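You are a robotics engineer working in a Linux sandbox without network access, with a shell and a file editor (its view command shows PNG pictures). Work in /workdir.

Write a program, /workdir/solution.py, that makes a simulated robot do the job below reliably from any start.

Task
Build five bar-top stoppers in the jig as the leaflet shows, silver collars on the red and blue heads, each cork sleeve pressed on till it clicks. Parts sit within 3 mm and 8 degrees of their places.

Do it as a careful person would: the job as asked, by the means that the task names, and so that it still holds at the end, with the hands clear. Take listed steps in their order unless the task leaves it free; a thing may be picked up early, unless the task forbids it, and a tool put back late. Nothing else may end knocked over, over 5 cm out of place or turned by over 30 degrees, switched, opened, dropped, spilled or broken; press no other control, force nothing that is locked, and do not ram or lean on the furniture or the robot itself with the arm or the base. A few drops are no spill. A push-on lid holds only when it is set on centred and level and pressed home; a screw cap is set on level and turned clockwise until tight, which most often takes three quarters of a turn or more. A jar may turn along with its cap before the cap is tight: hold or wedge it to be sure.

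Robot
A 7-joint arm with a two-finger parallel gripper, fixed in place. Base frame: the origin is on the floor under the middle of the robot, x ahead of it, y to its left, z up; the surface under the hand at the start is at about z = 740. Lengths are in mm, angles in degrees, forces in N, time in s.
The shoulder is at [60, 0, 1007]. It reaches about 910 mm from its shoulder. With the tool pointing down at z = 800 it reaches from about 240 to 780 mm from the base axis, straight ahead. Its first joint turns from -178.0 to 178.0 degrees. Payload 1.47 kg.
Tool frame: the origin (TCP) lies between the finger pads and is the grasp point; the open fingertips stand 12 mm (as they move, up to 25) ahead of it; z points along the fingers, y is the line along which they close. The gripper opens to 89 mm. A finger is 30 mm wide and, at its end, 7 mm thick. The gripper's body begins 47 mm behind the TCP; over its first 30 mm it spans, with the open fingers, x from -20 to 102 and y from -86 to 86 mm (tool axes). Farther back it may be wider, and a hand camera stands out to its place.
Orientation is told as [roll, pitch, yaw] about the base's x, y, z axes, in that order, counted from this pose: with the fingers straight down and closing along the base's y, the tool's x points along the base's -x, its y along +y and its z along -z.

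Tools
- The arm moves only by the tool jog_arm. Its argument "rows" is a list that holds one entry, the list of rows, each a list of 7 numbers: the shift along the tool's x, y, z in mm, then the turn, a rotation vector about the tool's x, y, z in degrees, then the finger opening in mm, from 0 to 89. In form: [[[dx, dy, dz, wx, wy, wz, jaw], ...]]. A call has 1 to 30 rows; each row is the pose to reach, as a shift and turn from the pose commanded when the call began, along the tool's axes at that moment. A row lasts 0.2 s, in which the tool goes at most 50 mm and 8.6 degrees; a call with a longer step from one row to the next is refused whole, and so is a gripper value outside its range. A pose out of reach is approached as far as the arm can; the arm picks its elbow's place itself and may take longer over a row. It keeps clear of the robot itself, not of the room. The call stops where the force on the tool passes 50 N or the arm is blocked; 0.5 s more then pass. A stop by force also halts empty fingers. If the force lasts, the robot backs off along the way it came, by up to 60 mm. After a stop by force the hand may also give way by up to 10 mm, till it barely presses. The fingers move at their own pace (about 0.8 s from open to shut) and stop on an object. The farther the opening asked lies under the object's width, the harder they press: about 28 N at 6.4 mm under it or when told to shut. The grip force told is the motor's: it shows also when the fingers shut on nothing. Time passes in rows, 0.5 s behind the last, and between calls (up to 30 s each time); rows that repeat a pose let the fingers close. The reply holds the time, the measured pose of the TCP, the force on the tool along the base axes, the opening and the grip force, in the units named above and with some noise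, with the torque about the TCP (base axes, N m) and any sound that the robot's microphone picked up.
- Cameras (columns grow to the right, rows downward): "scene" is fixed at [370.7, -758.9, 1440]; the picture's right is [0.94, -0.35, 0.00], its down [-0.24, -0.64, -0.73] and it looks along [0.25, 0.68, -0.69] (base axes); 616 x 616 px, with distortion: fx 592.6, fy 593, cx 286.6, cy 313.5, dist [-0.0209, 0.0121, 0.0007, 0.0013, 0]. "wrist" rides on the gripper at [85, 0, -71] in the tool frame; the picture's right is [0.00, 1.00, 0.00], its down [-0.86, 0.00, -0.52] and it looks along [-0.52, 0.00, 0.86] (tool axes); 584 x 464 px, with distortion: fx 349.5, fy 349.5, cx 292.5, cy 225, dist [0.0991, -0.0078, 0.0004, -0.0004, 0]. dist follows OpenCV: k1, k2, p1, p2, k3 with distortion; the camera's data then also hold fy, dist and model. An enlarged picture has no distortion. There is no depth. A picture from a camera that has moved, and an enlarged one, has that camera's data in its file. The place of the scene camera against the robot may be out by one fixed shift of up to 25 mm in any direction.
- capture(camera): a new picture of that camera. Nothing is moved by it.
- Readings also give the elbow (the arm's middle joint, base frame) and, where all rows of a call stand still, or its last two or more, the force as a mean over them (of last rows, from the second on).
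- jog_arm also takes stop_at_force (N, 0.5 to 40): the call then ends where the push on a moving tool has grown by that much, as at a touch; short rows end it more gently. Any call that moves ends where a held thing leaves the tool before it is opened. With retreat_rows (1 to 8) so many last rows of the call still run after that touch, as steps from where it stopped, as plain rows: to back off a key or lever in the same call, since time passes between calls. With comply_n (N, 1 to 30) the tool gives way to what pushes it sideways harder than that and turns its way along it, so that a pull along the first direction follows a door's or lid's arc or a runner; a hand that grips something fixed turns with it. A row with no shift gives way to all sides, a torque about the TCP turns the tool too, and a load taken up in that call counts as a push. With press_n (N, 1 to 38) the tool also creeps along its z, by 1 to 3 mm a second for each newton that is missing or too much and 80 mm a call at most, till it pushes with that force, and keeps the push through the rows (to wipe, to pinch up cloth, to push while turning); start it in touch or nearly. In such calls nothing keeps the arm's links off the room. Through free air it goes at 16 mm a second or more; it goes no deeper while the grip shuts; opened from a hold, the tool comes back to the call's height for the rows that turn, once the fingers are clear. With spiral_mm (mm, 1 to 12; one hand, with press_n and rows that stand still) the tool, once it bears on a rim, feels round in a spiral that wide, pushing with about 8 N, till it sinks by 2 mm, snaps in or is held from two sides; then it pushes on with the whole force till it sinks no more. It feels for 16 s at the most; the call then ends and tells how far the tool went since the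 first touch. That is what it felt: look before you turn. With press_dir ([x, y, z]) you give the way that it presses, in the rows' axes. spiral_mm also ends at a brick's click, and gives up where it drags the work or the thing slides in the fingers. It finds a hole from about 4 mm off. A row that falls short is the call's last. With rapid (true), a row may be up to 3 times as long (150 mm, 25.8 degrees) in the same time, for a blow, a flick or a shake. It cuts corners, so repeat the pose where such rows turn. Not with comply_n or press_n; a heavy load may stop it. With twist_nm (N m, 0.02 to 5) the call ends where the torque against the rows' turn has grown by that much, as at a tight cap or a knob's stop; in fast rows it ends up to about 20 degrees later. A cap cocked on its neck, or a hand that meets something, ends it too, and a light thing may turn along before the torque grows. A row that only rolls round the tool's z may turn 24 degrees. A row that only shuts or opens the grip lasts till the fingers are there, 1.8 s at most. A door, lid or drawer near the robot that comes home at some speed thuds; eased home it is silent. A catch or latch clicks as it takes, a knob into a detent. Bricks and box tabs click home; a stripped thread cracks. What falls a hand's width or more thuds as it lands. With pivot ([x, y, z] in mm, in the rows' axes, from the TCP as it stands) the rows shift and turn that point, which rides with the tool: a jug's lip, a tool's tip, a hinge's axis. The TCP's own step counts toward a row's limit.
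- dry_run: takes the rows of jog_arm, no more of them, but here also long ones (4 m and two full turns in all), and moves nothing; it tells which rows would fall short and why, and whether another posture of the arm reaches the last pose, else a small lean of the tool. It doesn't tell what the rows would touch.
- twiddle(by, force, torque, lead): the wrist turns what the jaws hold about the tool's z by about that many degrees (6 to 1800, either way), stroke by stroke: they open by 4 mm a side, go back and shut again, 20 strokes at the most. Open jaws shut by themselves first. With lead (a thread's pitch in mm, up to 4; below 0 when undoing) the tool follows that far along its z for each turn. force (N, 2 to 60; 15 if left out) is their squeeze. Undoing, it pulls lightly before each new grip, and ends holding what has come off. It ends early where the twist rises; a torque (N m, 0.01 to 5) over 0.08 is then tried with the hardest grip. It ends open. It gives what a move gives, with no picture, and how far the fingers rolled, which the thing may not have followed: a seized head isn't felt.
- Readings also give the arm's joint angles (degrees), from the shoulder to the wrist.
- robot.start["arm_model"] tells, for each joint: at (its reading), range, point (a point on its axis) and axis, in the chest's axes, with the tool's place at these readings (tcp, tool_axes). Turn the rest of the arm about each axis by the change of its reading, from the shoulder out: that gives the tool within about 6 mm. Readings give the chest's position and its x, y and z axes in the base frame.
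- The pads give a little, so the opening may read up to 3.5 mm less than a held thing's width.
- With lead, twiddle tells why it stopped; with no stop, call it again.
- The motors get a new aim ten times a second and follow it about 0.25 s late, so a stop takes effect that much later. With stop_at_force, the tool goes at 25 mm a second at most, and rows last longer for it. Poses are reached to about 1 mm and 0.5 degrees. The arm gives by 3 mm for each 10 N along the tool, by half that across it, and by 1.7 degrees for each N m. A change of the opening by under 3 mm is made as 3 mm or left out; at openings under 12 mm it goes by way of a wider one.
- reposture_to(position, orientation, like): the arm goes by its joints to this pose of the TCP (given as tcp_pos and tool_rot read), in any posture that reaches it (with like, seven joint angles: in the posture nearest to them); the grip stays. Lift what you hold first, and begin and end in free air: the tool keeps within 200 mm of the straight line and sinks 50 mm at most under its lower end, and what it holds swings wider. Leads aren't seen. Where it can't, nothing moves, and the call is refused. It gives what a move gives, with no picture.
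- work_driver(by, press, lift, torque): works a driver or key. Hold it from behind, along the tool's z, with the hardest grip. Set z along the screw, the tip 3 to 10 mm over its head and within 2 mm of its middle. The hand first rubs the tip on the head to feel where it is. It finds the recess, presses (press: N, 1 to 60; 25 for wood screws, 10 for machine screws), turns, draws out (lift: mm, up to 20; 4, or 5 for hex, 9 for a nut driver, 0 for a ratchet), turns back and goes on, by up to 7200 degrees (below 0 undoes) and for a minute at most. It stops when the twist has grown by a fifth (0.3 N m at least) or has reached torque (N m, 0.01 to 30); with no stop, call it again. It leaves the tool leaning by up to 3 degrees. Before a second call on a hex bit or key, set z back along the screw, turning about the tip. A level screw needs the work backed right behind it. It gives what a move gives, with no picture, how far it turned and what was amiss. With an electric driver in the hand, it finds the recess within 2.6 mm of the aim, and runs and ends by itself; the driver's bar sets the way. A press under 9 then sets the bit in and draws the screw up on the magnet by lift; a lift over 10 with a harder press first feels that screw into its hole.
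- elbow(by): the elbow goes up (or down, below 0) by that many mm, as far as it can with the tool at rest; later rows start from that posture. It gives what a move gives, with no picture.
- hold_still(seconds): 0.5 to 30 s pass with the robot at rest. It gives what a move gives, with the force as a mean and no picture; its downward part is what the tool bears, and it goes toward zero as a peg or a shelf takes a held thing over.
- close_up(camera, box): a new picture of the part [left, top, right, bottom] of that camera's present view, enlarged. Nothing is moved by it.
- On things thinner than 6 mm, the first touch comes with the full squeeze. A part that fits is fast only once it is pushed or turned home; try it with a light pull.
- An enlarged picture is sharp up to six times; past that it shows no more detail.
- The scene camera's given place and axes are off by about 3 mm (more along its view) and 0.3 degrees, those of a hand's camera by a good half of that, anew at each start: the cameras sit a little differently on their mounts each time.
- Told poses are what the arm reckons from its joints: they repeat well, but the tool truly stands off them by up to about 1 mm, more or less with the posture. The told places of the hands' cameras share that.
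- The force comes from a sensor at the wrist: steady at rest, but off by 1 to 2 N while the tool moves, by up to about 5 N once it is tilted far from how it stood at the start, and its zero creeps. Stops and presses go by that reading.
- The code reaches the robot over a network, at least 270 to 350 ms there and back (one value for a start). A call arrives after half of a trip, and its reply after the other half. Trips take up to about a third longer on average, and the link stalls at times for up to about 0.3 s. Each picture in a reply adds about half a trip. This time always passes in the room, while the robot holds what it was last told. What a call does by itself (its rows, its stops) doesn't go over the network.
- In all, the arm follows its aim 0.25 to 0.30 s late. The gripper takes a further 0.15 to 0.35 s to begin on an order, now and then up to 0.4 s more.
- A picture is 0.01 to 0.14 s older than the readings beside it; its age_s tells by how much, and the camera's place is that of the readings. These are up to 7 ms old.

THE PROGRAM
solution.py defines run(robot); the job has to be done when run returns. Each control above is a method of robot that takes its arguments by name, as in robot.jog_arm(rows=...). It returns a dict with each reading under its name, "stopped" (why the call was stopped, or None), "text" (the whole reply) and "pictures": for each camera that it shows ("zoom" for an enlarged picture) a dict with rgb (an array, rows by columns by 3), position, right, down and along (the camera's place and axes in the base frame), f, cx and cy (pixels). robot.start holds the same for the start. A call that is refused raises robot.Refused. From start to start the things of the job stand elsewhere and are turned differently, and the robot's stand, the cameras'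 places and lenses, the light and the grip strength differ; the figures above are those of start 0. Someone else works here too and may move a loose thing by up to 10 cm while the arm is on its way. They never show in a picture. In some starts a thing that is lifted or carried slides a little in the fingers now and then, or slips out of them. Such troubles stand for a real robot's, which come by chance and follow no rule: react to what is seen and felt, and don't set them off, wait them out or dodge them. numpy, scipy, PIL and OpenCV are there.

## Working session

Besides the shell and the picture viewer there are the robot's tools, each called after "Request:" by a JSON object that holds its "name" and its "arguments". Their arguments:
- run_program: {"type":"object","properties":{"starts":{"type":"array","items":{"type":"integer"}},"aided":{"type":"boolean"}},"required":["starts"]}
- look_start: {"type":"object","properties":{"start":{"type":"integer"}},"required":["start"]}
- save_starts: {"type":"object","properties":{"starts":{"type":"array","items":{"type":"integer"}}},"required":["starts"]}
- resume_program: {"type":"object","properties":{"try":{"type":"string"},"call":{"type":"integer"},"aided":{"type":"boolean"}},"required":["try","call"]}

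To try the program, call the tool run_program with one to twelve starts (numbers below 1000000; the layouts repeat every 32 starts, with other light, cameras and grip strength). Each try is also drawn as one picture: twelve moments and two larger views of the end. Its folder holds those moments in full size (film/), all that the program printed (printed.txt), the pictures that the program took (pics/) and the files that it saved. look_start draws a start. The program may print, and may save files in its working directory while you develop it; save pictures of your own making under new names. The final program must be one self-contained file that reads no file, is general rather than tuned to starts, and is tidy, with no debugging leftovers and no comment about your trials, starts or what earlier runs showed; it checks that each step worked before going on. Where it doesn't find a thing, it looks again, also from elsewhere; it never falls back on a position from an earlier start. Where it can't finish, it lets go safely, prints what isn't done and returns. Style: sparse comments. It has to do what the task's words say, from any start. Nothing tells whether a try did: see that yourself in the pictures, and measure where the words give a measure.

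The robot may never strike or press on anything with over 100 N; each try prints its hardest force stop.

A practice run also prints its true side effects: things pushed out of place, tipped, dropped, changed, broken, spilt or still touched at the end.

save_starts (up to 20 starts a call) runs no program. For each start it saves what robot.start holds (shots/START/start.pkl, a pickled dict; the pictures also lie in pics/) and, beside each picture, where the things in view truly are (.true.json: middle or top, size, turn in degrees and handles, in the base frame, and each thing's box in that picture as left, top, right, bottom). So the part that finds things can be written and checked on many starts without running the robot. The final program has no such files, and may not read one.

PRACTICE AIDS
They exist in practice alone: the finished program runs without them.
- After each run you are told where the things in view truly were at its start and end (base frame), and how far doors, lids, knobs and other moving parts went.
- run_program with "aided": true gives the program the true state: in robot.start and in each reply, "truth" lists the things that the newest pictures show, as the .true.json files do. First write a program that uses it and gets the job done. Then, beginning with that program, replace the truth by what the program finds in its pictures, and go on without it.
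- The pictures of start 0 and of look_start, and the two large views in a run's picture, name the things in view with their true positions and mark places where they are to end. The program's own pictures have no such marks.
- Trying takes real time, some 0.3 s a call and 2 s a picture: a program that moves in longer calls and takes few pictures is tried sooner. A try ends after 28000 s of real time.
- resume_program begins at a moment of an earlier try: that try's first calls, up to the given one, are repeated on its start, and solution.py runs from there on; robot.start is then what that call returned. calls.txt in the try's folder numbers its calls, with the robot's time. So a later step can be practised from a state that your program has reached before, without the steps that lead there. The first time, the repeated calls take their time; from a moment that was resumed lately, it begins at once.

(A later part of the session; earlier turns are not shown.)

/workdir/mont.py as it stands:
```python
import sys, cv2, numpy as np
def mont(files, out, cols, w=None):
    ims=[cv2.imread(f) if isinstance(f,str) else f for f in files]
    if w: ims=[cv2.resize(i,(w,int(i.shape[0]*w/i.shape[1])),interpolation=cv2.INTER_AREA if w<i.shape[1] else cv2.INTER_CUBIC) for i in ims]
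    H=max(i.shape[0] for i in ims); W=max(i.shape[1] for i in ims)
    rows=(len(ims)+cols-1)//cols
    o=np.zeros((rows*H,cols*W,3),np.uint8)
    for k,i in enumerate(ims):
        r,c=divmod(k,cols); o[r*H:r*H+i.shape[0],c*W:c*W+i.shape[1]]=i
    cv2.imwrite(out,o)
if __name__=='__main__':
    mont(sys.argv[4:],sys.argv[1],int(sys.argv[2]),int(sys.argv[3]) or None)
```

```bash
cd /workdir && cat src/p3_job.py | sed -n 1,420p
```

```text
STEPS = ('head', 'collar', 'sleeve')
HEAD_COLOURS = ('black', 'red', 'white', 'blue', 'green')
SILVER_ON = ('red', 'blue')
PITCH, BOLTS, PLATE, TRAY = 58., 162., 14., 4.
# Heights above the nest's floor: where each part comes to rest, and where it first meets its seat.
SEAT = {'head': 0., 'collar': 18., 'sleeve': 26.}
ENTRY = {'head': 6., 'collar': 44., 'sleeve': 44.}
# How far above its seat a part may stop and still count as entered.
SLACK = {'head': 1., 'collar': 8., 'sleeve': 8.}
# How far off the nest's middle a seated part may seem to be.
PLAY = {'head': 2., 'collar': 2.8, 'sleeve': 3.2}
WIDTH = {'head': 9., 'collar': 26., 'sleeve': 20.}
# Height of the grip on a standing part and how far below that the fingers may reach.
GRIP = {'head': (31., 11.), 'collar': (4., 3.3), 'sleeve': (14., 7.)}
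# Where along a lying part it may be gripped, the best place first.
SIDE_GRIP = {'head': (37., 48.), 'collar': (15.,), 'sleeve': (20., 30., 6., -5.)}
# How far a part may lean when it is set down and still come to stand.
LEAN = {'head': 35, 'collar': 55, 'sleeve': 26}
# Arcs to look down from: bearings either side of the jig, and the distance from the shoulder.
SWEEPS = (((44, 22, 0, -22, -44), 555.), ((66, 33, 11, -11, -33, -66), 450.), ((55, 33, 11, -11, -33, -55), 600.))
# Nothing farther from the shoulder can be taken.
REACH = 870.
CRUISE = 80.
OPEN = 89.
LEVEL = freedom([[2, 0, 0], [0, 2, 0]])
SHIFTS = freedom(np.diag([3, 3, 2]))


class Stuck(Exception):
    """A step can't be done."""


def tint(rgb, grey):
    """Redness, blueness and lightness against the jig's grey plate."""
    c = np.log((rgb + 4) / (grey + 4))
    return np.stack([c[..., 0] - c[..., 1], c[..., 2] - c[..., 1], c.max(-1)], -1)


def colour_tests(kind, rgb, grey):
    red, blue, light = np.moveaxis(tint(rgb, grey), -1, 0)
    neutral = (np.abs(red) < 0.16) & (np.abs(blue) < 0.2)
    return {'head': {'red': red > 0.45, 'green': (red < -0.25) & (blue < -0.1), 'blue': (red < -0.1) & (blue > 0.25),
                     'white': neutral & (light > 0.55), 'black': neutral & (light < 0.25)},
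            'collar': {'gold': (blue < -0.45) & (red > 0.05), 'silver': neutral & (light > -0.1)},
            'sleeve': {'cork': (blue < -0.2) & (blue > -0.55) & (red > 0.09) & (red < 0.35)}}[kind]


def is_paper(rgb, grey):
    red, blue, light = np.moveaxis(tint(rgb, grey), -1, 0)
    return (np.abs(red) < 0.09) & (np.abs(blue) < 0.09) & (light > 0.45)


def colour_of(kind, samples, grey):
    """The colour that most of the samples have, among those in which that kind comes."""
    tests = colour_tests(kind, samples, grey)
    name = max(tests, key=lambda n: tests[n].mean())
    return name if tests[name].mean() > 0.6 else None


def swing(a, b):
    """The least rotation that takes direction a to b."""
    return turn(unit(np.cross(a, b)) * angle(a, b))


def lowest(rot, opening):
    """How far the lowest finger corner is below the TCP."""
    return -min(rot[2] @ [x, y, tip_length(opening)] for x in (-15, 15) for y in (-opening / 2 - 7, opening / 2 + 7))


def any_way(part):
    """The freedom of a part that may lie in any pose."""
    return np.r_[SHIFTS, freedom(turns=12 * part.frame.T[:2])]


def all_poses(kind, *rings):
    """The part upright, upside down, and leaning all round; a ring is a lean and the step between its bearings."""
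    axes = [UP, -UP] + [turn(lean * heading(yaw)) @ UP for lean, step in rings for yaw in range(0, 360, step)]
    return [Part(kind, np.zeros(3), axis) for axis in axes if kind != 'collar' or axis[2] > -0.1]


@dataclass(eq=False)
class Nest:
    pos: np.ndarray
    colour: str
    stack: list
    clicked: bool = False

    @property
    def ring(self):
        return Part('nest', self.pos)

    @property
    def step(self):
        """What is to be done here next, or None."""
        return (*STEPS, None if self.clicked else 'click')[len(self.stack)]

    def needs(self, kind):
        return {'head': self.colour, 'collar': 'silver' if self.colour in SILVER_ON else 'gold', 'sleeve': 'cork'}[kind]

    def seat(self, kind):
        """Where the part belongs: in the nest, or on the stem as it stands."""
        base = self.stack[0].pos if self.stack and kind != 'head' else self.pos
        return Part(kind, [*base[:2], self.pos[2] + SEAT[kind]], colour=self.needs(kind))


@dataclass
class Leaflet:
    """The board that leans back behind the jig; foot is the middle of its lower edge."""
    foot: np.ndarray
    yaw: float
    half: float = 214.

    @property
    def frame(self):
        """Into its face, along its lower edge, and up its face."""
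        return turn([0, 0, self.yaw]) @ turn([0, 30, 0])

    def gap(self, points):
        """How far the nearest point is from the board and the space behind it."""
        deep, aside, up = ((points - self.foot) @ self.frame).T
        return np.max([-deep, np.abs(aside) - self.half, up - 307], 0).min()

    def hides(self, point, eye):
        return self.gap(np.linspace(point, eye, 60)) < 5

    def room(self, tcp, rot, opening):
        """How far the hand is from it."""
        boxes, shares = hand_boxes(opening), np.mgrid[0:1:3j, 0:1:5j, 0:1:3j].reshape(3, -1).T
        return self.gap((boxes[:, :1] + shares * (boxes[:, 1:] - boxes[:, :1])).reshape(-1, 3) @ rot.T + tcp)

    def lift(self, tcp, rot, opening):
        """How much higher the hand must be to keep well clear of it."""
        return next((lift for lift in range(0, 300, 10) if self.room(tcp + UP * lift, rot, opening) > 15), 300)


class Bench:
    """What is known of the jig, the leaflet and the loose parts."""

    def __init__(self, scene):
        self.table = 740.
        self.centre = scene.meet(scene.centre, UP * self.table)
        self.back = heading(azimuth(self.centre))
        self.nests, self.loose, self.overview = [], [], []
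        self.grey = self.leaflet = None

    @property
    def along(self):
        return np.cross(self.back, UP)

    def behind(self, point):
        return (point - self.centre) @ self.back

    def find_jig(self, views):
        """Five rings in a row; returns their places."""
        rings = []
        for view in views:
            for ring in strongest(view.scan([Part('nest', UP * (self.table + PLATE))]), 20):
                rings.append(fit([view], ring, SHIFTS, spans=(2, 1.2, 0.8)))
        places = np.array([ring.pos for ring in strongest(rings, 20) if ring.support > 0.55]).reshape(-1, 3)
        best, least = None, 5.
        for a in places:
            for b in places:
                if abs(flat(b - a) - 4 * PITCH) < 12:
                    row = np.linspace(a, b, 5)
                    miss = flat(row[:, None] - places).min(1).max()
                    if miss < least:
                        best, least = row, miss
        return best

    def set_jig(self, row):
        self.centre = row.mean(0)
        self.back = unit(np.cross(row[-1] - row[0], UP))
        self.back *= np.sign(self.back @ (self.centre - SHOULDER))
        # Until the leaflet is found, it counts as a wall without ends.
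        self.leaflet = Leaflet(self.centre - UP * PLATE + 220 * self.back, bearing(self.back), np.inf)

    def find_leaflet(self, views):
        """Fits the board's lower edge and sides to where the pictures show paper."""
        half, papers = Leaflet.half, [is_paper(view.smooth, self.grey) for view in views]
        across = (-20, -8, -3, 3, 8, 20)
        rim = [([0, y, d], d) for y in np.linspace(4 - half, half - 4, 30) for d in across]
        rim += [([0, side * (half - d), z], d) for side in (-1, 1) for z in range(10, 60, 10) for d in across]
        points, signs = np.array([point for point, _ in rim]), np.sign([d for _, d in rim])

        def board(x):
            return Leaflet(self.centre - UP * PLATE + x[0] * self.back + x[1] * self.along, bearing(self.back) + x[2])

        def score(x):
            leaflet = board(x)
            places, total = points @ leaflet.frame.T + leaflet.foot, 0
            for view, paper in zip(views, papers):
                u, v = np.round(view.project(places)).astype(int).T
                seen = (u >= 0) & (v >= 0) & (u < view.size[0]) & (v < view.size[1])
                total += signs[seen] @ paper[v[seen], u[seen]]
            return total

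        best = max(product(range(100, 321, 20), range(-200, 201, 20), range(-24, 25, 6)), key=score)
        for step in ([6, 12, 2], [3, 6, 1], [1.5, 2, 0.5]):
            best = max(best + np.mgrid[-2:3, -6:7, -2:3].reshape(3, -1).T * step, key=score)
        if score(best) > 80:
            self.leaflet = board(best)

    def read_marks(self, row, views):
        """Gives each nest the colour of the mark beside it."""
        def median(place, offsets):
            points = place + offsets
            seen = [v.rgb_at(points) for v in views
                    if v.shows(points).all() and not Part('nest', place).hides(points, v.eye).any()]
            return np.median(np.concatenate(seen), 0) if seen else np.full(3, np.nan)

        patch = np.array([a * self.along + b * self.back for a in (-6, 0, 6) for b in (-1.5, 0, 1.5)])
        self.grey = np.nanmedian([median(place, patch) for place in row], 0)
        typical = {'black': (0, 0, -0.5), 'red': (1.2, 0, 0.6), 'white': (0, -0.05, 1.1), 'blue': (-0.45, 0.55, 0.4),
                   'green': (-0.8, -0.5, 0.3)}
        readings = []
        for side in (-1, 1):
            marks = tint(np.array([median(place, patch + side * 30 * self.back) for place in row]), self.grey)
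            cost = np.nan_to_num(np.linalg.norm(marks[:, None] - [typical[c] for c in HEAD_COLOURS], axis=2), nan=1.)
            order = linear_sum_assignment(cost)[1]
            readings.append((cost[np.arange(5), order].sum(), order.tolist()))
        cost, order = min(readings)
        if cost < 3:
            self.nests = [Nest(place, HEAD_COLOURS[k], []) for place, k in zip(row, order)]

    def built(self, near=None):
        parts = [part for nest in self.nests for part in [nest.ring] + nest.stack]
        return [part for part in parts if near is None or flat(part.middle - near) < 75]

    def on_plate(self, points):
        return (np.abs((points - self.centre) @ self.along) < 146) & (np.abs(self.behind(points) + 3) < 32)

    def standing(self, part):
        """Whether the part stands upright on the bench or in a tray."""
        return part.upright and -8 < part.pos[2] - self.table < 12 and not self.on_plate(part.pos)

    def clash(self, part):
        """The share of the part that would lie inside the bench, the jig or what stands in it."""
        points = part.filling
        inside = points[:, 2] < self.table + PLATE * self.on_plate(points) - 1.5
        for other in self.built(part.middle):
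            inside |= other.holds(points)
        return inside.mean()

    def colour(self, part, views):
        samples = np.concatenate([view.colours(part, self.built(part.middle)) for view in views])
        return colour_of(part.kind, samples, self.grey)

    def identify(self, view, guess, least):
        """The fitted part with its colour, or None if the picture doesn't bear it out that well."""
        bolt = np.hypot(abs((guess.middle - self.centre) @ self.along) - BOLTS, self.behind(guess.middle)) < 9
        if bolt or flat(guess.middle - SHOULDER) > REACH or self.leaflet.hides(guess.middle, view.eye):
            return None
        others = self.built(guess.middle)
        part = view.match(guess, 7, SHIFTS if guess.upright else any_way(guess), others)
        if part.support > least and view.share_shown(part, others) > 0.55:
            part.colour = self.colour(part, [view])
            return part if part.colour else None

    def take_stock(self, views):
        self.overview = views
        for view in views:
            self.update(view)

    def update(self, view):
        """Brings the list of standing parts up to date with a picture."""
        poses = [Part(kind, UP * (self.table + (0 if kind == 'collar' else TRAY))) for kind in STEPS]
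        scanned = view.scan(poses, 0.4)
        found = [self.identify(view, guess, 0.6)
                 for kind in STEPS for guess in strongest([g for g in scanned if g.kind == kind], 8)]
        found += [self.identify(view, part, 0.53) for part in self.loose if view.shows(part.middle[None])[0]]
        found = strongest([part for part in found if part and self.standing(part)], 15)
        rim = np.array([heading(a) * 25 for a in range(0, 360, 45)])
        self.loose = found + [part for part in self.loose
                              if not (self.standing(part) and view.shows(part.middle + rim).all())
                              and all(flat(part.middle - new.middle) > 15 for new in found)]

    def suspects(self, views, kind, colour):
        """Guesses at where such a part may lie toppled, leaning or on top of something, the best first."""
        poses = [pose.resting(self.table + TRAY) for pose in all_poses(kind, (30, 45), (60, 30), (90, 15))]
        poses += [pose.resting(self.table + z) for pose in all_poses(kind, (25, 60)) for z in (20, 45)]
        known = [part for part in self.built() + self.loose if (part.kind, part.colour) == (kind, colour)]
        found = []
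        for view in views:
            guesses = view.scan(poses, 0.42, lambda rgb: colour_tests(kind, rgb, self.grey)[colour])
            kept = []
            for guess in sorted(guesses, key=lambda g: -g.support)[:900]:
                ray = unit(guess.middle - view.eye)
                if (len(kept) < 30 and sum(flat(guess.middle - other.middle) < 15 for other in kept) < 5
                        and all(np.linalg.norm(np.cross(part.middle - view.eye, ray)) > 14 for part in known)
                        and self.colour(guess, [view]) == colour):
                    kept.append(guess)
            found += [part for guess in kept if (part := self.identify(view, guess, 0.62))]
        return strongest([part for part in found if part.colour == colour and part.middle[2] > self.table - 10], 25)

    def resolve(self, views, guess):
        """The part, in whatever pose, that best explains pictures taken of that place from several sides."""
        poses = all_poses(guess.kind, (22, 45), (45, 30), (68, 24), (90, 20), (114, 24), (145, 40))
        guesses = [found for z in (14, 38, 62) for found in
                   sift(views, [pose.centred(np.r_[guess.middle[:2], self.table + z]) for pose in poses], 30, 13)]
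        guesses = [g for g in sorted(guesses, key=lambda g: -g.support)[:300]
                   if self.clash(g) < 0.2 and self.colour(g, views) == guess.colour]
        others, parts = self.built(guess.middle), []
        for part in strongest(guesses, 5, 30)[:12]:
            parts.append(fit(views, part, any_way(part), others, (2.5, 2, 1.5, 1.2, 0.9, 0.6)))
        parts += [part.pointed(-part.axis) for part in strongest(parts, 5)[:1] if part.kind == 'sleeve']
        parts = [fit(views, part, any_way(part), others) for part in parts]
        parts = [part for part in parts if part.support > 0.57 and self.clash(part) < 0.06
                 and np.mean([view.share_shown(part, others) for view in views]) > 0.5
                 and self.colour(part, views) == guess.colour]
        if parts:
            part = replace(max(parts, key=lambda part: part.support), colour=guess.colour)
            return part.pointed(UP) if angle(part.axis, UP) < (7 if part.kind == 'collar' else 4) else part

    def candidates(self, kind, colour, near):
        """Such loose parts: any that has fallen first, then the nearest; doubtful ones last."""
        return sorted((part for part in self.loose if (part.kind, part.colour) == (kind, colour)), key=lambda part:
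                      flat(part.middle - near) + 1500 * max(0.72 - part.support, 0) + 600 * self.standing(part))

    def missing(self, kind, colour):
        """Whether fewer such loose parts are surely known than the nests still need."""
        needed = sum(len(nest.stack) <= STEPS.index(kind) and nest.needs(kind) == colour for nest in self.nests)
        return sum(part.support > 0.7 for part in self.candidates(kind, colour, self.centre)) < needed

    def forget(self, part):
        self.loose = [other for other in self.loose
                      if flat(other.middle - part.middle) > (15 if other.kind == part.kind else 8)]

    def settled(self, view, part):
        """Refits a standing part on the bench or a tray's floor, since its size tells its depth only roughly."""
        rise = self.table + TRAY * (part.pos[2] > self.table + 2.5) - part.pos[2]
        ray = unit(part.middle - view.eye)
        return fit([view], part.moved(ray * rise / ray[2]), LEVEL) if abs(rise + 0.5) < 2.2 else part

    def obstacles(self, but=None):
        """Points on everything known to stand on the bench."""
        points = [np.array([self.centre + a * self.along + b * self.back - UP * z
                            for a in np.arange(-148, 149, 4.) for b in (-37, -20, 0, 15, 31) for z in (0, 6, 12)])]
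        circle = np.array([heading(a) for a in range(0, 360, 20)])
        for part in self.loose + self.built():
            if part is not but:
                rims = np.concatenate([circle * r + UP * z for r, z in part.shape.profile]) @ part.frame.T + part.pos
                points += [rims - UP * drop for drop in range(0, int(part.shape.height), 8)]
        return np.concatenate(points)

    def crowding(self, tcp, rot, opening, points):
        """A cost for how near the hand comes to the points, to the bench, and to what stands behind the jig."""
        near, boxes = (points[flat(points - tcp) < 260] - tcp) @ rot, hand_boxes(opening)
        gaps = np.linalg.norm(np.maximum(np.maximum(boxes[:, :1] - near, near - boxes[:, 1:]), 0), axis=2)
        corners = tcp + np.array([[98, 0, -63], [116, 0, -62], [0, -55, -47], [0, 55, -47]]) @ rot.T
        wall = np.clip((self.behind(corners) - [90, 110, 150, 150]) * 1.9, 24, 126)
        return (3 * max(6 - gaps.min(initial=99), 0) ** 2 + max((self.table + wall - corners[:, 2]).max(), 0)
                + max(14 - self.leaflet.room(tcp, rot, opening), 0) ** 2)

    def free_spots(self):
        """Bare places in front of the jig, each with a cost."""
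        disc = np.array([[x, y, 0] for x in range(-44, 45, 2) for y in range(-44, 45, 2) if np.hypot(x, y) < 45])
        points, spots = self.obstacles(), []
        for front in (90, 115, 140):
            for side in range(-150, 151, 30):
                spot = self.centre - UP * PLATE - front * self.back + side * self.along
                shares = [view.edgy(spot + disc).mean() for view in self.overview if view.shows(spot + disc).all()]
                room = flat(points - spot).min()
                spots.append((400 * min(shares, default=0.2) + max(55 - room, 0) + (abs(side) + front) / 60, spot))
        return sorted(spots, key=lambda entry: entry[0])[:10]


def clutter(view, part, tcp, rot, opening):
    """The share of the fingers' landing places that shows edges of other things."""
    grid = np.array([[x, side * y, tip_length(opening)] for x in np.arange(-17, 18, 1.) for side in (-1, 1)
                     for y in np.arange(part.shape.radius + 2, opening / 2 + 10, 1.)])
    points = grid @ rot.T + tcp
    points[:, 2] = part.span[0]
    outline = cv2.convexHull(np.round(view.model(part, masked=False)[1]).astype(np.int32))
    own = cv2.fillConvexPoly(np.zeros(view.rgb.shape[:2], np.uint8), outline, 1)
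    own = cv2.dilate(own, np.ones((9, 9), np.uint8))
    u, v = np.clip(np.round(view.project(points)), 0, view.size - 1).astype(int).T
    return np.mean(view.edgy(points) & (own[v, u] == 0))


@dataclass
class Grip:
    """A pose of the hand, its opening, and the way along which it draws back."""
    cost: float
    tcp: np.ndarray
    rot: np.ndarray
    opening: float
    way: np.ndarray


def top_grips(part):
    """Ways to take a part from its upper end."""
    (height, room), width = GRIP[part.kind], WIDTH[part.kind]
    part = part.pointed(part.axis * np.sign(part.axis[2]))
    for turned in range(-90, 91, 10):
        for tilt in np.arange(0, 46, 2.5):
            rot = swing(UP, part.axis) @ attitude(azimuth(part.pos) + turned, tilt)
            offset = min(0.3 * tilt, 6) if part.kind == 'head' else -min(0.4 * tilt, 9)
            depth = (room - min(15 + offset, 18) * np.sin(np.radians(tilt))) / np.cos(np.radians(tilt))
            tcp = part.pos + part.axis * height - rot @ [offset, 0, tip_length(width) - depth]
            for spare in (14, 7):
                if tcp[2] - lowest(rot, width + spare) > part.span[0] + 0.3:
                    cost = abs(turned) / 30 + angle(-rot[:, 2], UP) / 2 + (14 - spare) / 2
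                    yield Grip(cost, tcp, rot, width + spare, part.axis)


def side_grips(part):
    """Ways to take a lying part across its axis, best with its top toward the camera so that it can be swung up."""
    width, flipped = WIDTH[part.kind], part.pointed(-part.axis)
    for part, way in ((part, 1), (flipped, 1) if part.kind == 'collar' else (part, -1)):
        ahead = way * part.axis
        slope = 90 - angle(ahead, UP)
        for tilt, roll in product(range(-15, 36, 5), range(-25, 26, 5)):
            rot = turn(roll * part.axis) @ attitude(bearing(ahead), tilt)
            for (rank, along), spare in product(enumerate(SIDE_GRIP[part.kind]), (14, 7)):
                tcp = part.pos + part.axis * along - rot[:, 2] * tip_length(width)
                depth = min((tcp[2] - lowest(rot, width + spare) - part.span[0] - 1.2) / -rot[2, 2], 8)
                if depth > 1.5:
                    cost = abs(tilt - slope + 12) / 3 + abs(roll) / 3 + (14 - spare) / 2 + 15 * (way < 0) + 12 * rank
```

```bash
cd /workdir && sed -n 1224,1517p solution.py
```

```text
    # Handling

    def plan_grasp(self, part, view):
        """The best way to take the part, or None; ways that have failed count as worse."""
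        failed = [old for old in self.failed if flat(old.tcp - part.middle) < 45]
        bench, best, least = self.bench, None, max(400 - 60 * len(failed), 100)
        points = bench.obstacles(part)
        for grip in sorted(top_grips(part) if abs(part.axis[2]) > 0.72 else side_grips(part), key=lambda g: g.cost):
            tcp, rot = grip.tcp, grip.rot
            if grip.cost < least and reachable(tcp, rot) and reachable(tcp + UP * CRUISE, rot):
                cost = grip.cost + bench.crowding(tcp, rot, grip.opening, points)
                cost += sum(15 for old in failed if flat(old.tcp - tcp) < 12 and angle(old.rot[:, 1], rot[:, 1]) < 12)
                if part.kind != 'head' and cost < least:
                    cost += 300 * clutter(view, part, tcp, rot, grip.opening)
                if cost < least:
                    best, least = grip, cost
        return best

    def grasp(self, part, grip):
        """Takes the part; returns whether that worked."""
        arm, bench = self.arm, self.bench
        tcp, rot, plain, width = grip.tcp, grip.rot, self.plain(part), WIDTH[part.kind]
        below = lowest(rot, grip.opening)
        back = grip.way * (part.span[1] + 10 + below - tcp[2]) / grip.way[2]
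        self.cruise(np.r_[(tcp + back)[:2], max(bench.table + CRUISE + below, tcp[2] + back[2] + 5)], rot, grip.opening)
        if not arm.feel(tcp + back, 4, step=5):
            return False
        view = arm.zoom([part.middle], 38)
        seen = bench.settled(view, view.match(part, 9, SHIFTS)) if plain else view.match(part, 4, LEVEL)
        if seen.support < (0.6 if plain else 0.5):
            return False
        tcp = tcp + seen.middle - part.middle
        arm.go(tcp + back, rest=0)
        clear = arm.feel(tcp - (0 if plain else 1.5) * grip.way, 3.5)
        blocked = not clear and arm.pos[2] > tcp[2] + 2.5
        if not blocked:
            if not clear:
                arm.go(arm.aim + 0.8 * grip.way)
            arm.set_jaw(width - 8)
            view = arm.zoom([seen.middle], seen.shape.height / 2 + 24)
            seen = view.match(seen, 4, LEVEL if plain else np.r_[LEVEL, any_way(seen)[3:]])
        if blocked or seen.support < 0.4 or not width - 4.5 < arm.opening < width + 1.5:
            arm.go(jaw=grip.opening, rest=2)
            arm.go(tcp + back, step=10)
            return False
        bench.forget(part)
        self.held, self.slid, arm.width = seen.within(*view.hand[:2]), not plain, width
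        if self.held_reversed(view):
            self.held = self.held.pointed(-self.held.axis)
        self.bias = np.clip(self.fit_held(view, self.held).middle - self.held.middle, -1.5, 1.5)
        if not plain and abs(part.axis[2]) > 0.72:
            arm.go(arm.aim + 12 * grip.way, step=4)
        return True

    def held_reversed(self, view):
        """Whether the held part's other end is to count as its top. A collar fits either way up."""
        held = self.held
        if held.kind == 'sleeve':
            own, other = (self.fit_held(view, held.pointed(way * held.axis)).support for way in (1, -1))
            return other > own + 0.03 * held.axis[2]
        return held.kind == 'collar' and not -70 < self.upright_tilt < 110

    def fit_held(self, view, guess):
        """The held part in the tool's frame, as the picture has it."""
        tcp, rot, _ = view.hand
        part = guess.placed(tcp, rot)
        x, y, z = rot.T
        free = freedom([3 * x, 0.6 * y, 3 * z], [5 * y, 0.5 * x])
        best = view.match(part, 3, free)
        if best.support < 0.75:
            tries = [view.match(part.moved(slide * z, turn(lean * y)), 9, free)
                     for lean in (-30, -15, 0, 15, 30) for slide in (-3, 3, 9)]
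            best = max([best] + tries, key=lambda p: p.support)
        return best.within(tcp, rot)

    def follow_slide(self, view):
        """Brings the held part's pose up to date; returns whether it is seen between the fingertips."""
        seen = self.fit_held(view, self.held).moved(-self.bias)
        if seen.support < 0.65:
            return False
        shift = seen.middle - self.held.middle
        ray = unit(seen.middle - (view.eye - view.hand[0]) @ view.hand[1])
        across = shift - ray * (shift @ ray)
        if np.linalg.norm(across) > 0.7 or abs(shift @ ray) > 2 or angle(seen.axis, self.held.axis) > 3:
            self.held, self.slid = seen, True
        else:
            self.held = self.held.moved(across)
        return True

    @property
    def upright_tilt(self):
        """The hand's tilt at which the held part stands upright."""
        return np.degrees(np.arctan2(self.held.axis[0], -self.held.axis[2]))

    def let_go(self):
        self.arm.width, opening, self.held = None, WIDTH[self.held.kind] + 9, None
        self.arm.set_jaw(opening)

    def plan_put_down(self):
        """The hand's pose that stands the held part on a bare place, or else lays it there."""
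        bench, held, plans = self.bench, self.held, []
        points, opening = bench.obstacles(), WIDTH[held.kind] + 9
        for cost, spot in bench.free_spots():
            for tilt in range(-15, 66, 5):
                lean = abs(wrap(tilt - self.upright_tilt))
                awkward = lean / 2 if lean < LEAN[held.kind] else 60 + abs(lean - 90) if abs(lean - 90) < 40 else np.inf
                for turned in range(-80, 81, 20):
                    rot = attitude(azimuth(spot) + turned, tilt)
                    part = held.placed(np.zeros(3), rot)
                    tcp = spot - np.r_[part.middle[:2], part.span[0]]
                    # A part that lies with its top toward the robot can't be swung up.
                    inward = max(abs(wrap(bearing(part.axis) - azimuth(spot))) - 110, 0) * (awkward >= 60)
                    if (awkward < np.inf and tcp[2] - lowest(rot, opening) > bench.table + 0.3
                            and reachable(tcp, rot) and reachable(tcp + UP * CRUISE, rot)):
                        plans.append((cost + awkward + inward + abs(turned) / 20 + max(tilt - 50, 0) / 2, tcp, rot))
        best, least = None, np.inf
        for cost, tcp, rot in sorted(plans, key=lambda plan: plan[0]):
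            if cost < least and (cost := cost + bench.crowding(tcp, rot, opening, points)) < least:
                best, least = (tcp, rot), cost
        return best

    def put_down(self):
        arm, bench = self.arm, self.bench
        self.rise(CRUISE)
        self.follow_slide(arm.zoom([self.held.placed(arm.pos, arm.rot).middle], 44))
        tcp, rot = self.plan_put_down() or (arm.aim - UP * (CRUISE + 10), arm.aim_rot)
        self.cruise(*self.over(tcp, facing(rot), lift=40))
        arm.go(tcp + UP * CRUISE, rot, step=20)
        arm.feel(tcp - 6 * UP, 3, step=4)
        part = self.held.placed(arm.pos, arm.rot)
        self.let_go()
        arm.set_jaw(WIDTH[part.kind] + 24)
        self.rise(CRUISE + 20)
        axis = UP if angle(part.axis, UP) < LEAN[part.kind] + 5 else heading(bearing(part.axis))
        bench.loose.append(part.pointed(axis).resting(bench.table))

    def sight(self, nest):
        """Measures the held part and its seat in one picture; returns where its foot is to go, or None."""
        arm = self.arm
        target = nest.stack[0] if nest.stack else nest.ring
        view = arm.zoom([self.held.placed(arm.pos, arm.rot).middle, target.middle], 34)
        if not self.follow_slide(view):
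            return None
        others = [self.held.placed(*view.hand[:2])] + nest.stack[1:] + [nest.ring] * bool(nest.stack)
        seen = view.match(target, 3, freedom(np.diag([2, 2, 0.3])), others)
        goal = nest.seat(self.held.kind).pos
        if seen.support > 0.55 and flat(seen.pos - target.pos) < 2.5 and view.share_shown(seen, others) > 0.4:
            goal[:2] = seen.pos[:2]
        return goal

    def seat_pose(self, nest, goal):
        """The hand's pose with the held part upright and its foot at the goal, or None."""
        bench, plans = self.bench, []
        points = bench.obstacles()
        points = points[flat(points - nest.pos) > 23]
        for turned in range(-90, 91, 15):
            rot = attitude(bearing(bench.back) + turned, self.upright_tilt)
            tcp = goal - rot @ self.held.pos
            if -15 < self.upright_tilt < 50 and reachable(tcp, rot) and reachable(tcp + 60 * UP, rot):
                plans.append((abs(turned) / 30 + bench.crowding(tcp, rot, WIDTH[self.held.kind] + 9, points), tcp, rot))
        return min(plans, key=lambda plan: plan[0])[1:] if plans else None

    def insert(self, nest):
        """Brings the held part down to its seat; returns whether it got there."""
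        arm, bench, kind = self.arm, self.bench, self.held.kind
        goal = nest.seat(kind).pos
        for ahead, aside in ((0, 0), (0, 0), (-2, 0), (2, 0), (0, -2), (0, 2)):
            if not (pose := self.seat_pose(nest, goal)):
                return False
            self.cruise(pose[0] + UP * (bench.table + CRUISE - goal[2]), pose[1])
            goal = self.sight(nest)
            if goal is None or not (pose := self.seat_pose(nest, goal + ahead * bench.back + aside * bench.along)):
                return False
            tcp, rot = pose
            entry = tcp + UP * (ENTRY[kind] - SEAT[kind])
            if not arm.go(entry + 7 * UP, rot, step=5, stop_at_force=8):
                continue
            idle = arm.force[2]
            arm.feel(tcp - 2 * UP, 4, step=2)
            if arm.pos[2] > entry[2] + 4.5:
                continue
            if arm.pos[2] - tcp[2] > SLACK[kind] or kind == 'head' and self.slid:
                arm.press(idle + 8, spiral_mm=2.5)
                arm.ease(idle)
            if arm.pos[2] - tcp[2] < SLACK[kind] + 1:
                if kind == 'sleeve':
                    self.press_home(idle, 15)  # Any harder, and it would slide in the fingers.
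                return True
        return False

    def press_home(self, idle, most):
        """Presses harder and harder, up to that force, till the sleeve clicks or the hand slips."""
        arm = self.arm
        arm.press(idle + 8, comply_n=2)
        floor = arm.pos[2] - 3
        for force in (15, 22, 30, 38):
            if force <= most and not arm.clicked and arm.pos[2] > floor:
                arm.press(idle + force, comply_n=2)
        arm.ease(idle)

    def push_top(self, sleeve):
        """Presses on the sleeve's top with the shut fingertips."""
        arm = self.arm
        tcp, rot = self.over(sleeve.pos, bearing(self.bench.back))
        self.cruise(tcp, rot, 0)
        tcp[2] = sleeve.span[1] + lowest(rot, 0)
        idle = arm.force[2]
        if not arm.feel(tcp - 3 * UP, 4, step=2):
            self.press_home(idle, 38)

    # The job

    def advance(self, nest):
        """One try at the nest's next step."""
        arm, step = self.arm, nest.step
        arm.clicked = False
        if step == 'click':
            self.push_top(nest.stack[2])
        else:
            part, grip = self.locate(step, nest.needs(step), nest.pos)
            self.astray = False
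            if not self.grasp(part, grip):
                return self.failed.append(grip)
            if self.insert(nest):
                self.let_go()
            else:
                self.put_down()
        nest.clicked = arm.clicked
        self.inspect(nest, min(len(nest.stack) + 1, 3))
        self.astray = nest.step == step

    def inspect_all(self):
        for nest in self.bench.nests:
            self.inspect(nest, len(nest.stack))

    def build(self):
        """Works through the steps in order, always at a nest that lags, and looks the row over at the end."""
        nests, tries = self.bench.nests, Counter()

        def waiting():
            return [nest for nest in nests if nest.step and tries[nest, nest.step] < 10]

        while waiting():
            nest = min(waiting(), key=lambda n: -1 if n.step == 'click' else len(n.stack))
            step = nest.step
            tries[nest, step] += 3 if step == 'click' else 1
            try:
                self.release()
                if self.arm.contorted:
                    self.park()
                self.advance(nest)
            except Lost:
                print(f'The {step} of the {nest.colour} stopper slipped out of the fingers.')
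                self.held, self.astray = None, True
                self.inspect_all()
            except Stuck as trouble:
                print(f'The {step} of the {nest.colour} stopper: {trouble}.')
                tries[nest, step] += 3
                self.park()
            if not waiting():
                self.release()
                self.inspect_all()

    def release(self):
        if self.held:
            self.put_down()

    def withdraw(self):
        """Ends with an empty hand, well above the work."""
        arm, bench = self.arm, self.bench
        with suppress(Lost, Stuck, arm.robot.Refused):
            self.release()
        with suppress(arm.robot.Refused):
            if self.held and arm.width:
                arm.width = None
                arm.feel(arm.aim - UP * (arm.aim[2] - bench.table), 3)
                self.let_go()
            self.held = None
            self.park()


def run(robot):
    job = Job(robot)
    try:
        job.set_up()
        job.build()
    except (Stuck, Lost, robot.Refused) as trouble:
        print(f'Stopped: {trouble}.')
    job.withdraw()
    left = [f'{nest.colour} stopper: {nest.step}' for nest in job.bench.nests if nest.step]
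    if left or not job.bench.nests:
        print('Not done:', '; '.join(left) or 'all five stoppers')
    else:
        print('All five stoppers are built, and each sleeve clicked.')
```

```bash
cd /workdir && ls runs/026_start132/pics/*.png | awk 'NR>=34 && NR<=69' | tee /tmp/l.txt | xargs -n1 basename | tr '\n' ' '; python3 mont.py /tmp/m132.png 6 200 $(cat /tmp/l.txt)
```

```text
131_zoom.png 133_wrist.png 137_zoom.png 141_zoom.png 145_zoom.png 154_zoom.png 156_wrist.png 160_zoom.png 164_zoom.png 167_zoom.png 174_zoom.png 181_zoom.png 187_zoom.png 190_wrist.png 193_zoom.png 197_zoom.png 201_zoom.png 209_zoom.png 216_zoom.png 219_wrist.png 222_zoom.png 226_zoom.png 230_zoom.png 236_zoom.png 242_zoom.png 250_zoom.png 253_wrist.png 255_zoom.png 258_zoom.png 261_zoom.png 264_zoom.png 268_zoom.png 272_zoom.png 279_zoom.png 286_zoom.png 288_wrist.png 
```

View /tmp/m132.png

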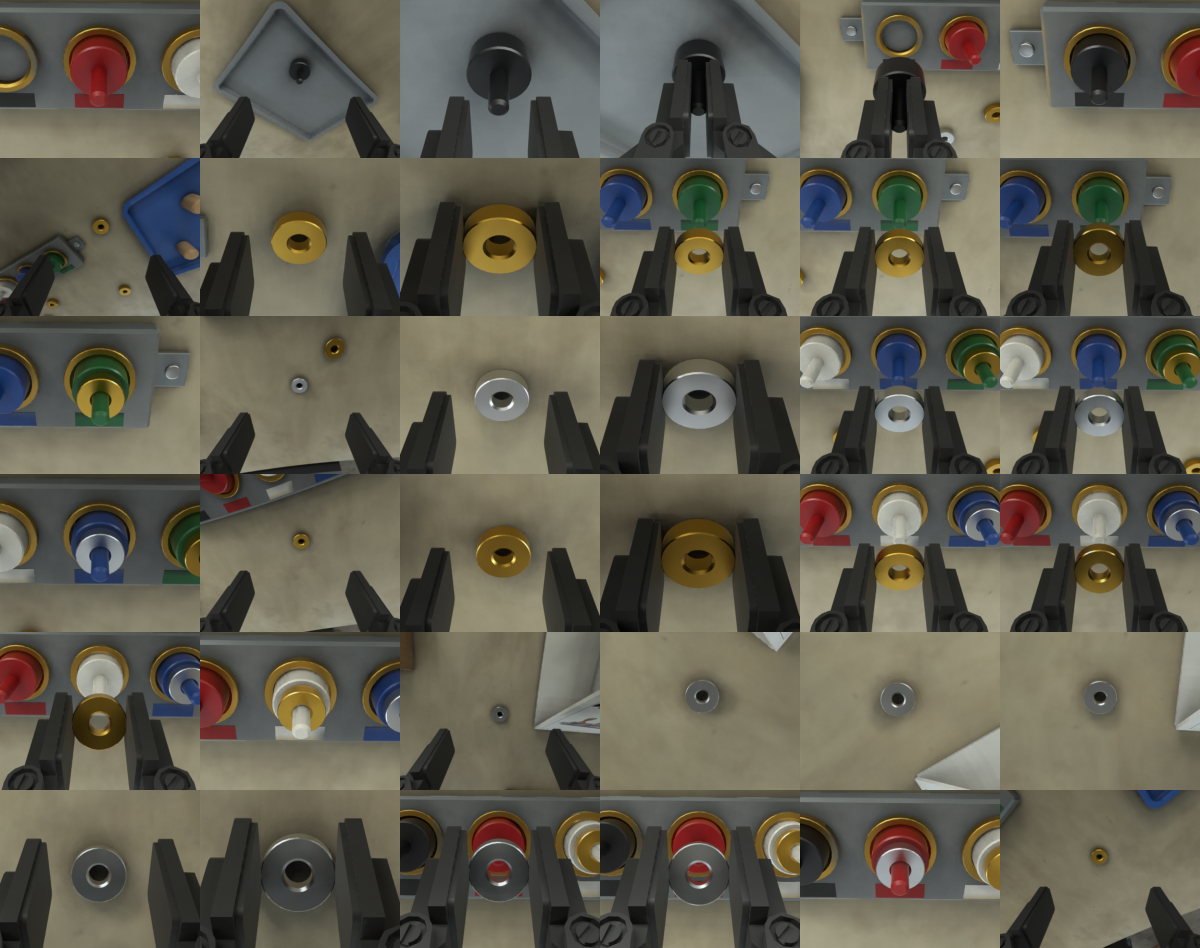

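```bash
cd /workdir && md5sum solution.py && for r in runs/026_* runs/027_*; do cmp -s solution.py $r/solution.py && s=same || s=DIFF; p=$(awk '{printf "%s", ($4=="jog_arm"?"j":($4=="capture"?"C":($4=="close_up"?"Z":"r")))}' $r/calls.txt); echo "$r $s $(python3 - "$p" <<'E'
import re,sys
p=sys.argv[1]
segs=[s for s in p.split('C') if s.count('Z')>=4]
print(len(segs), [s.count('Z') for s in segs])
E
)"; done; python3 -m py_compile solution.py && echo compiles
```

```text
d43114a1736bc5a3b61ed92d8cbc5e8d  solution.py
runs/026_start131 same 15 [4, 4, 4, 4, 4, 4, 4, 4, 4, 4, 5, 4, 5, 5, 9]
runs/026_start132 same 15 [4, 4, 4, 4, 4, 6, 5, 6, 8, 4, 4, 7, 5, 5, 12]
runs/026_start140 same 15 [4, 4, 4, 4, 4, 4, 4, 4, 4, 4, 4, 5, 5, 5, 10]
runs/026_start143 same 15 [4, 4, 4, 4, 4, 4, 4, 4, 4, 4, 5, 5, 4, 4, 10]
runs/026_start150 same 15 [4, 4, 4, 4, 4, 4, 4, 4, 4, 4, 5, 5, 5, 4, 10]
runs/026_start157 same 15 [4, 4, 4, 4, 4, 4, 4, 4, 4, 4, 4, 4, 5, 5, 10]
runs/026_start158 same 15 [4, 4, 4, 4, 4, 4, 4, 4, 4, 4, 5, 5, 4, 5, 9]
runs/027_start133 same 15 [4, 4, 4, 4, 4, 4, 4, 4, 4, 4, 5, 5, 4, 5, 10]
runs/027_start137 same 15 [4, 4, 4, 4, 4, 5, 4, 4, 4, 4, 5, 4, 5, 4, 10]
runs/027_start145 same 15 [4, 4, 4, 4, 4, 4, 4, 4, 4, 4, 5, 5, 4, 5, 10]
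runs/027_start146 same 15 [4, 4, 4, 4, 4, 4, 4, 4, 4, 4, 5, 5, 5, 7, 10]
runs/027_start147 same 15 [4, 4, 4, 4, 4, 4, 4, 4, 5, 4, 4, 5, 5, 5, 10]
runs/027_start151 same 15 [4, 4, 4, 4, 4, 4, 4, 4, 4, 4, 5, 5, 5, 5, 10]
runs/027_start153 same 15 [4, 4, 4, 4, 4, 4, 4, 4, 4, 4, 4, 5, 4, 5, 10]
compiles
```

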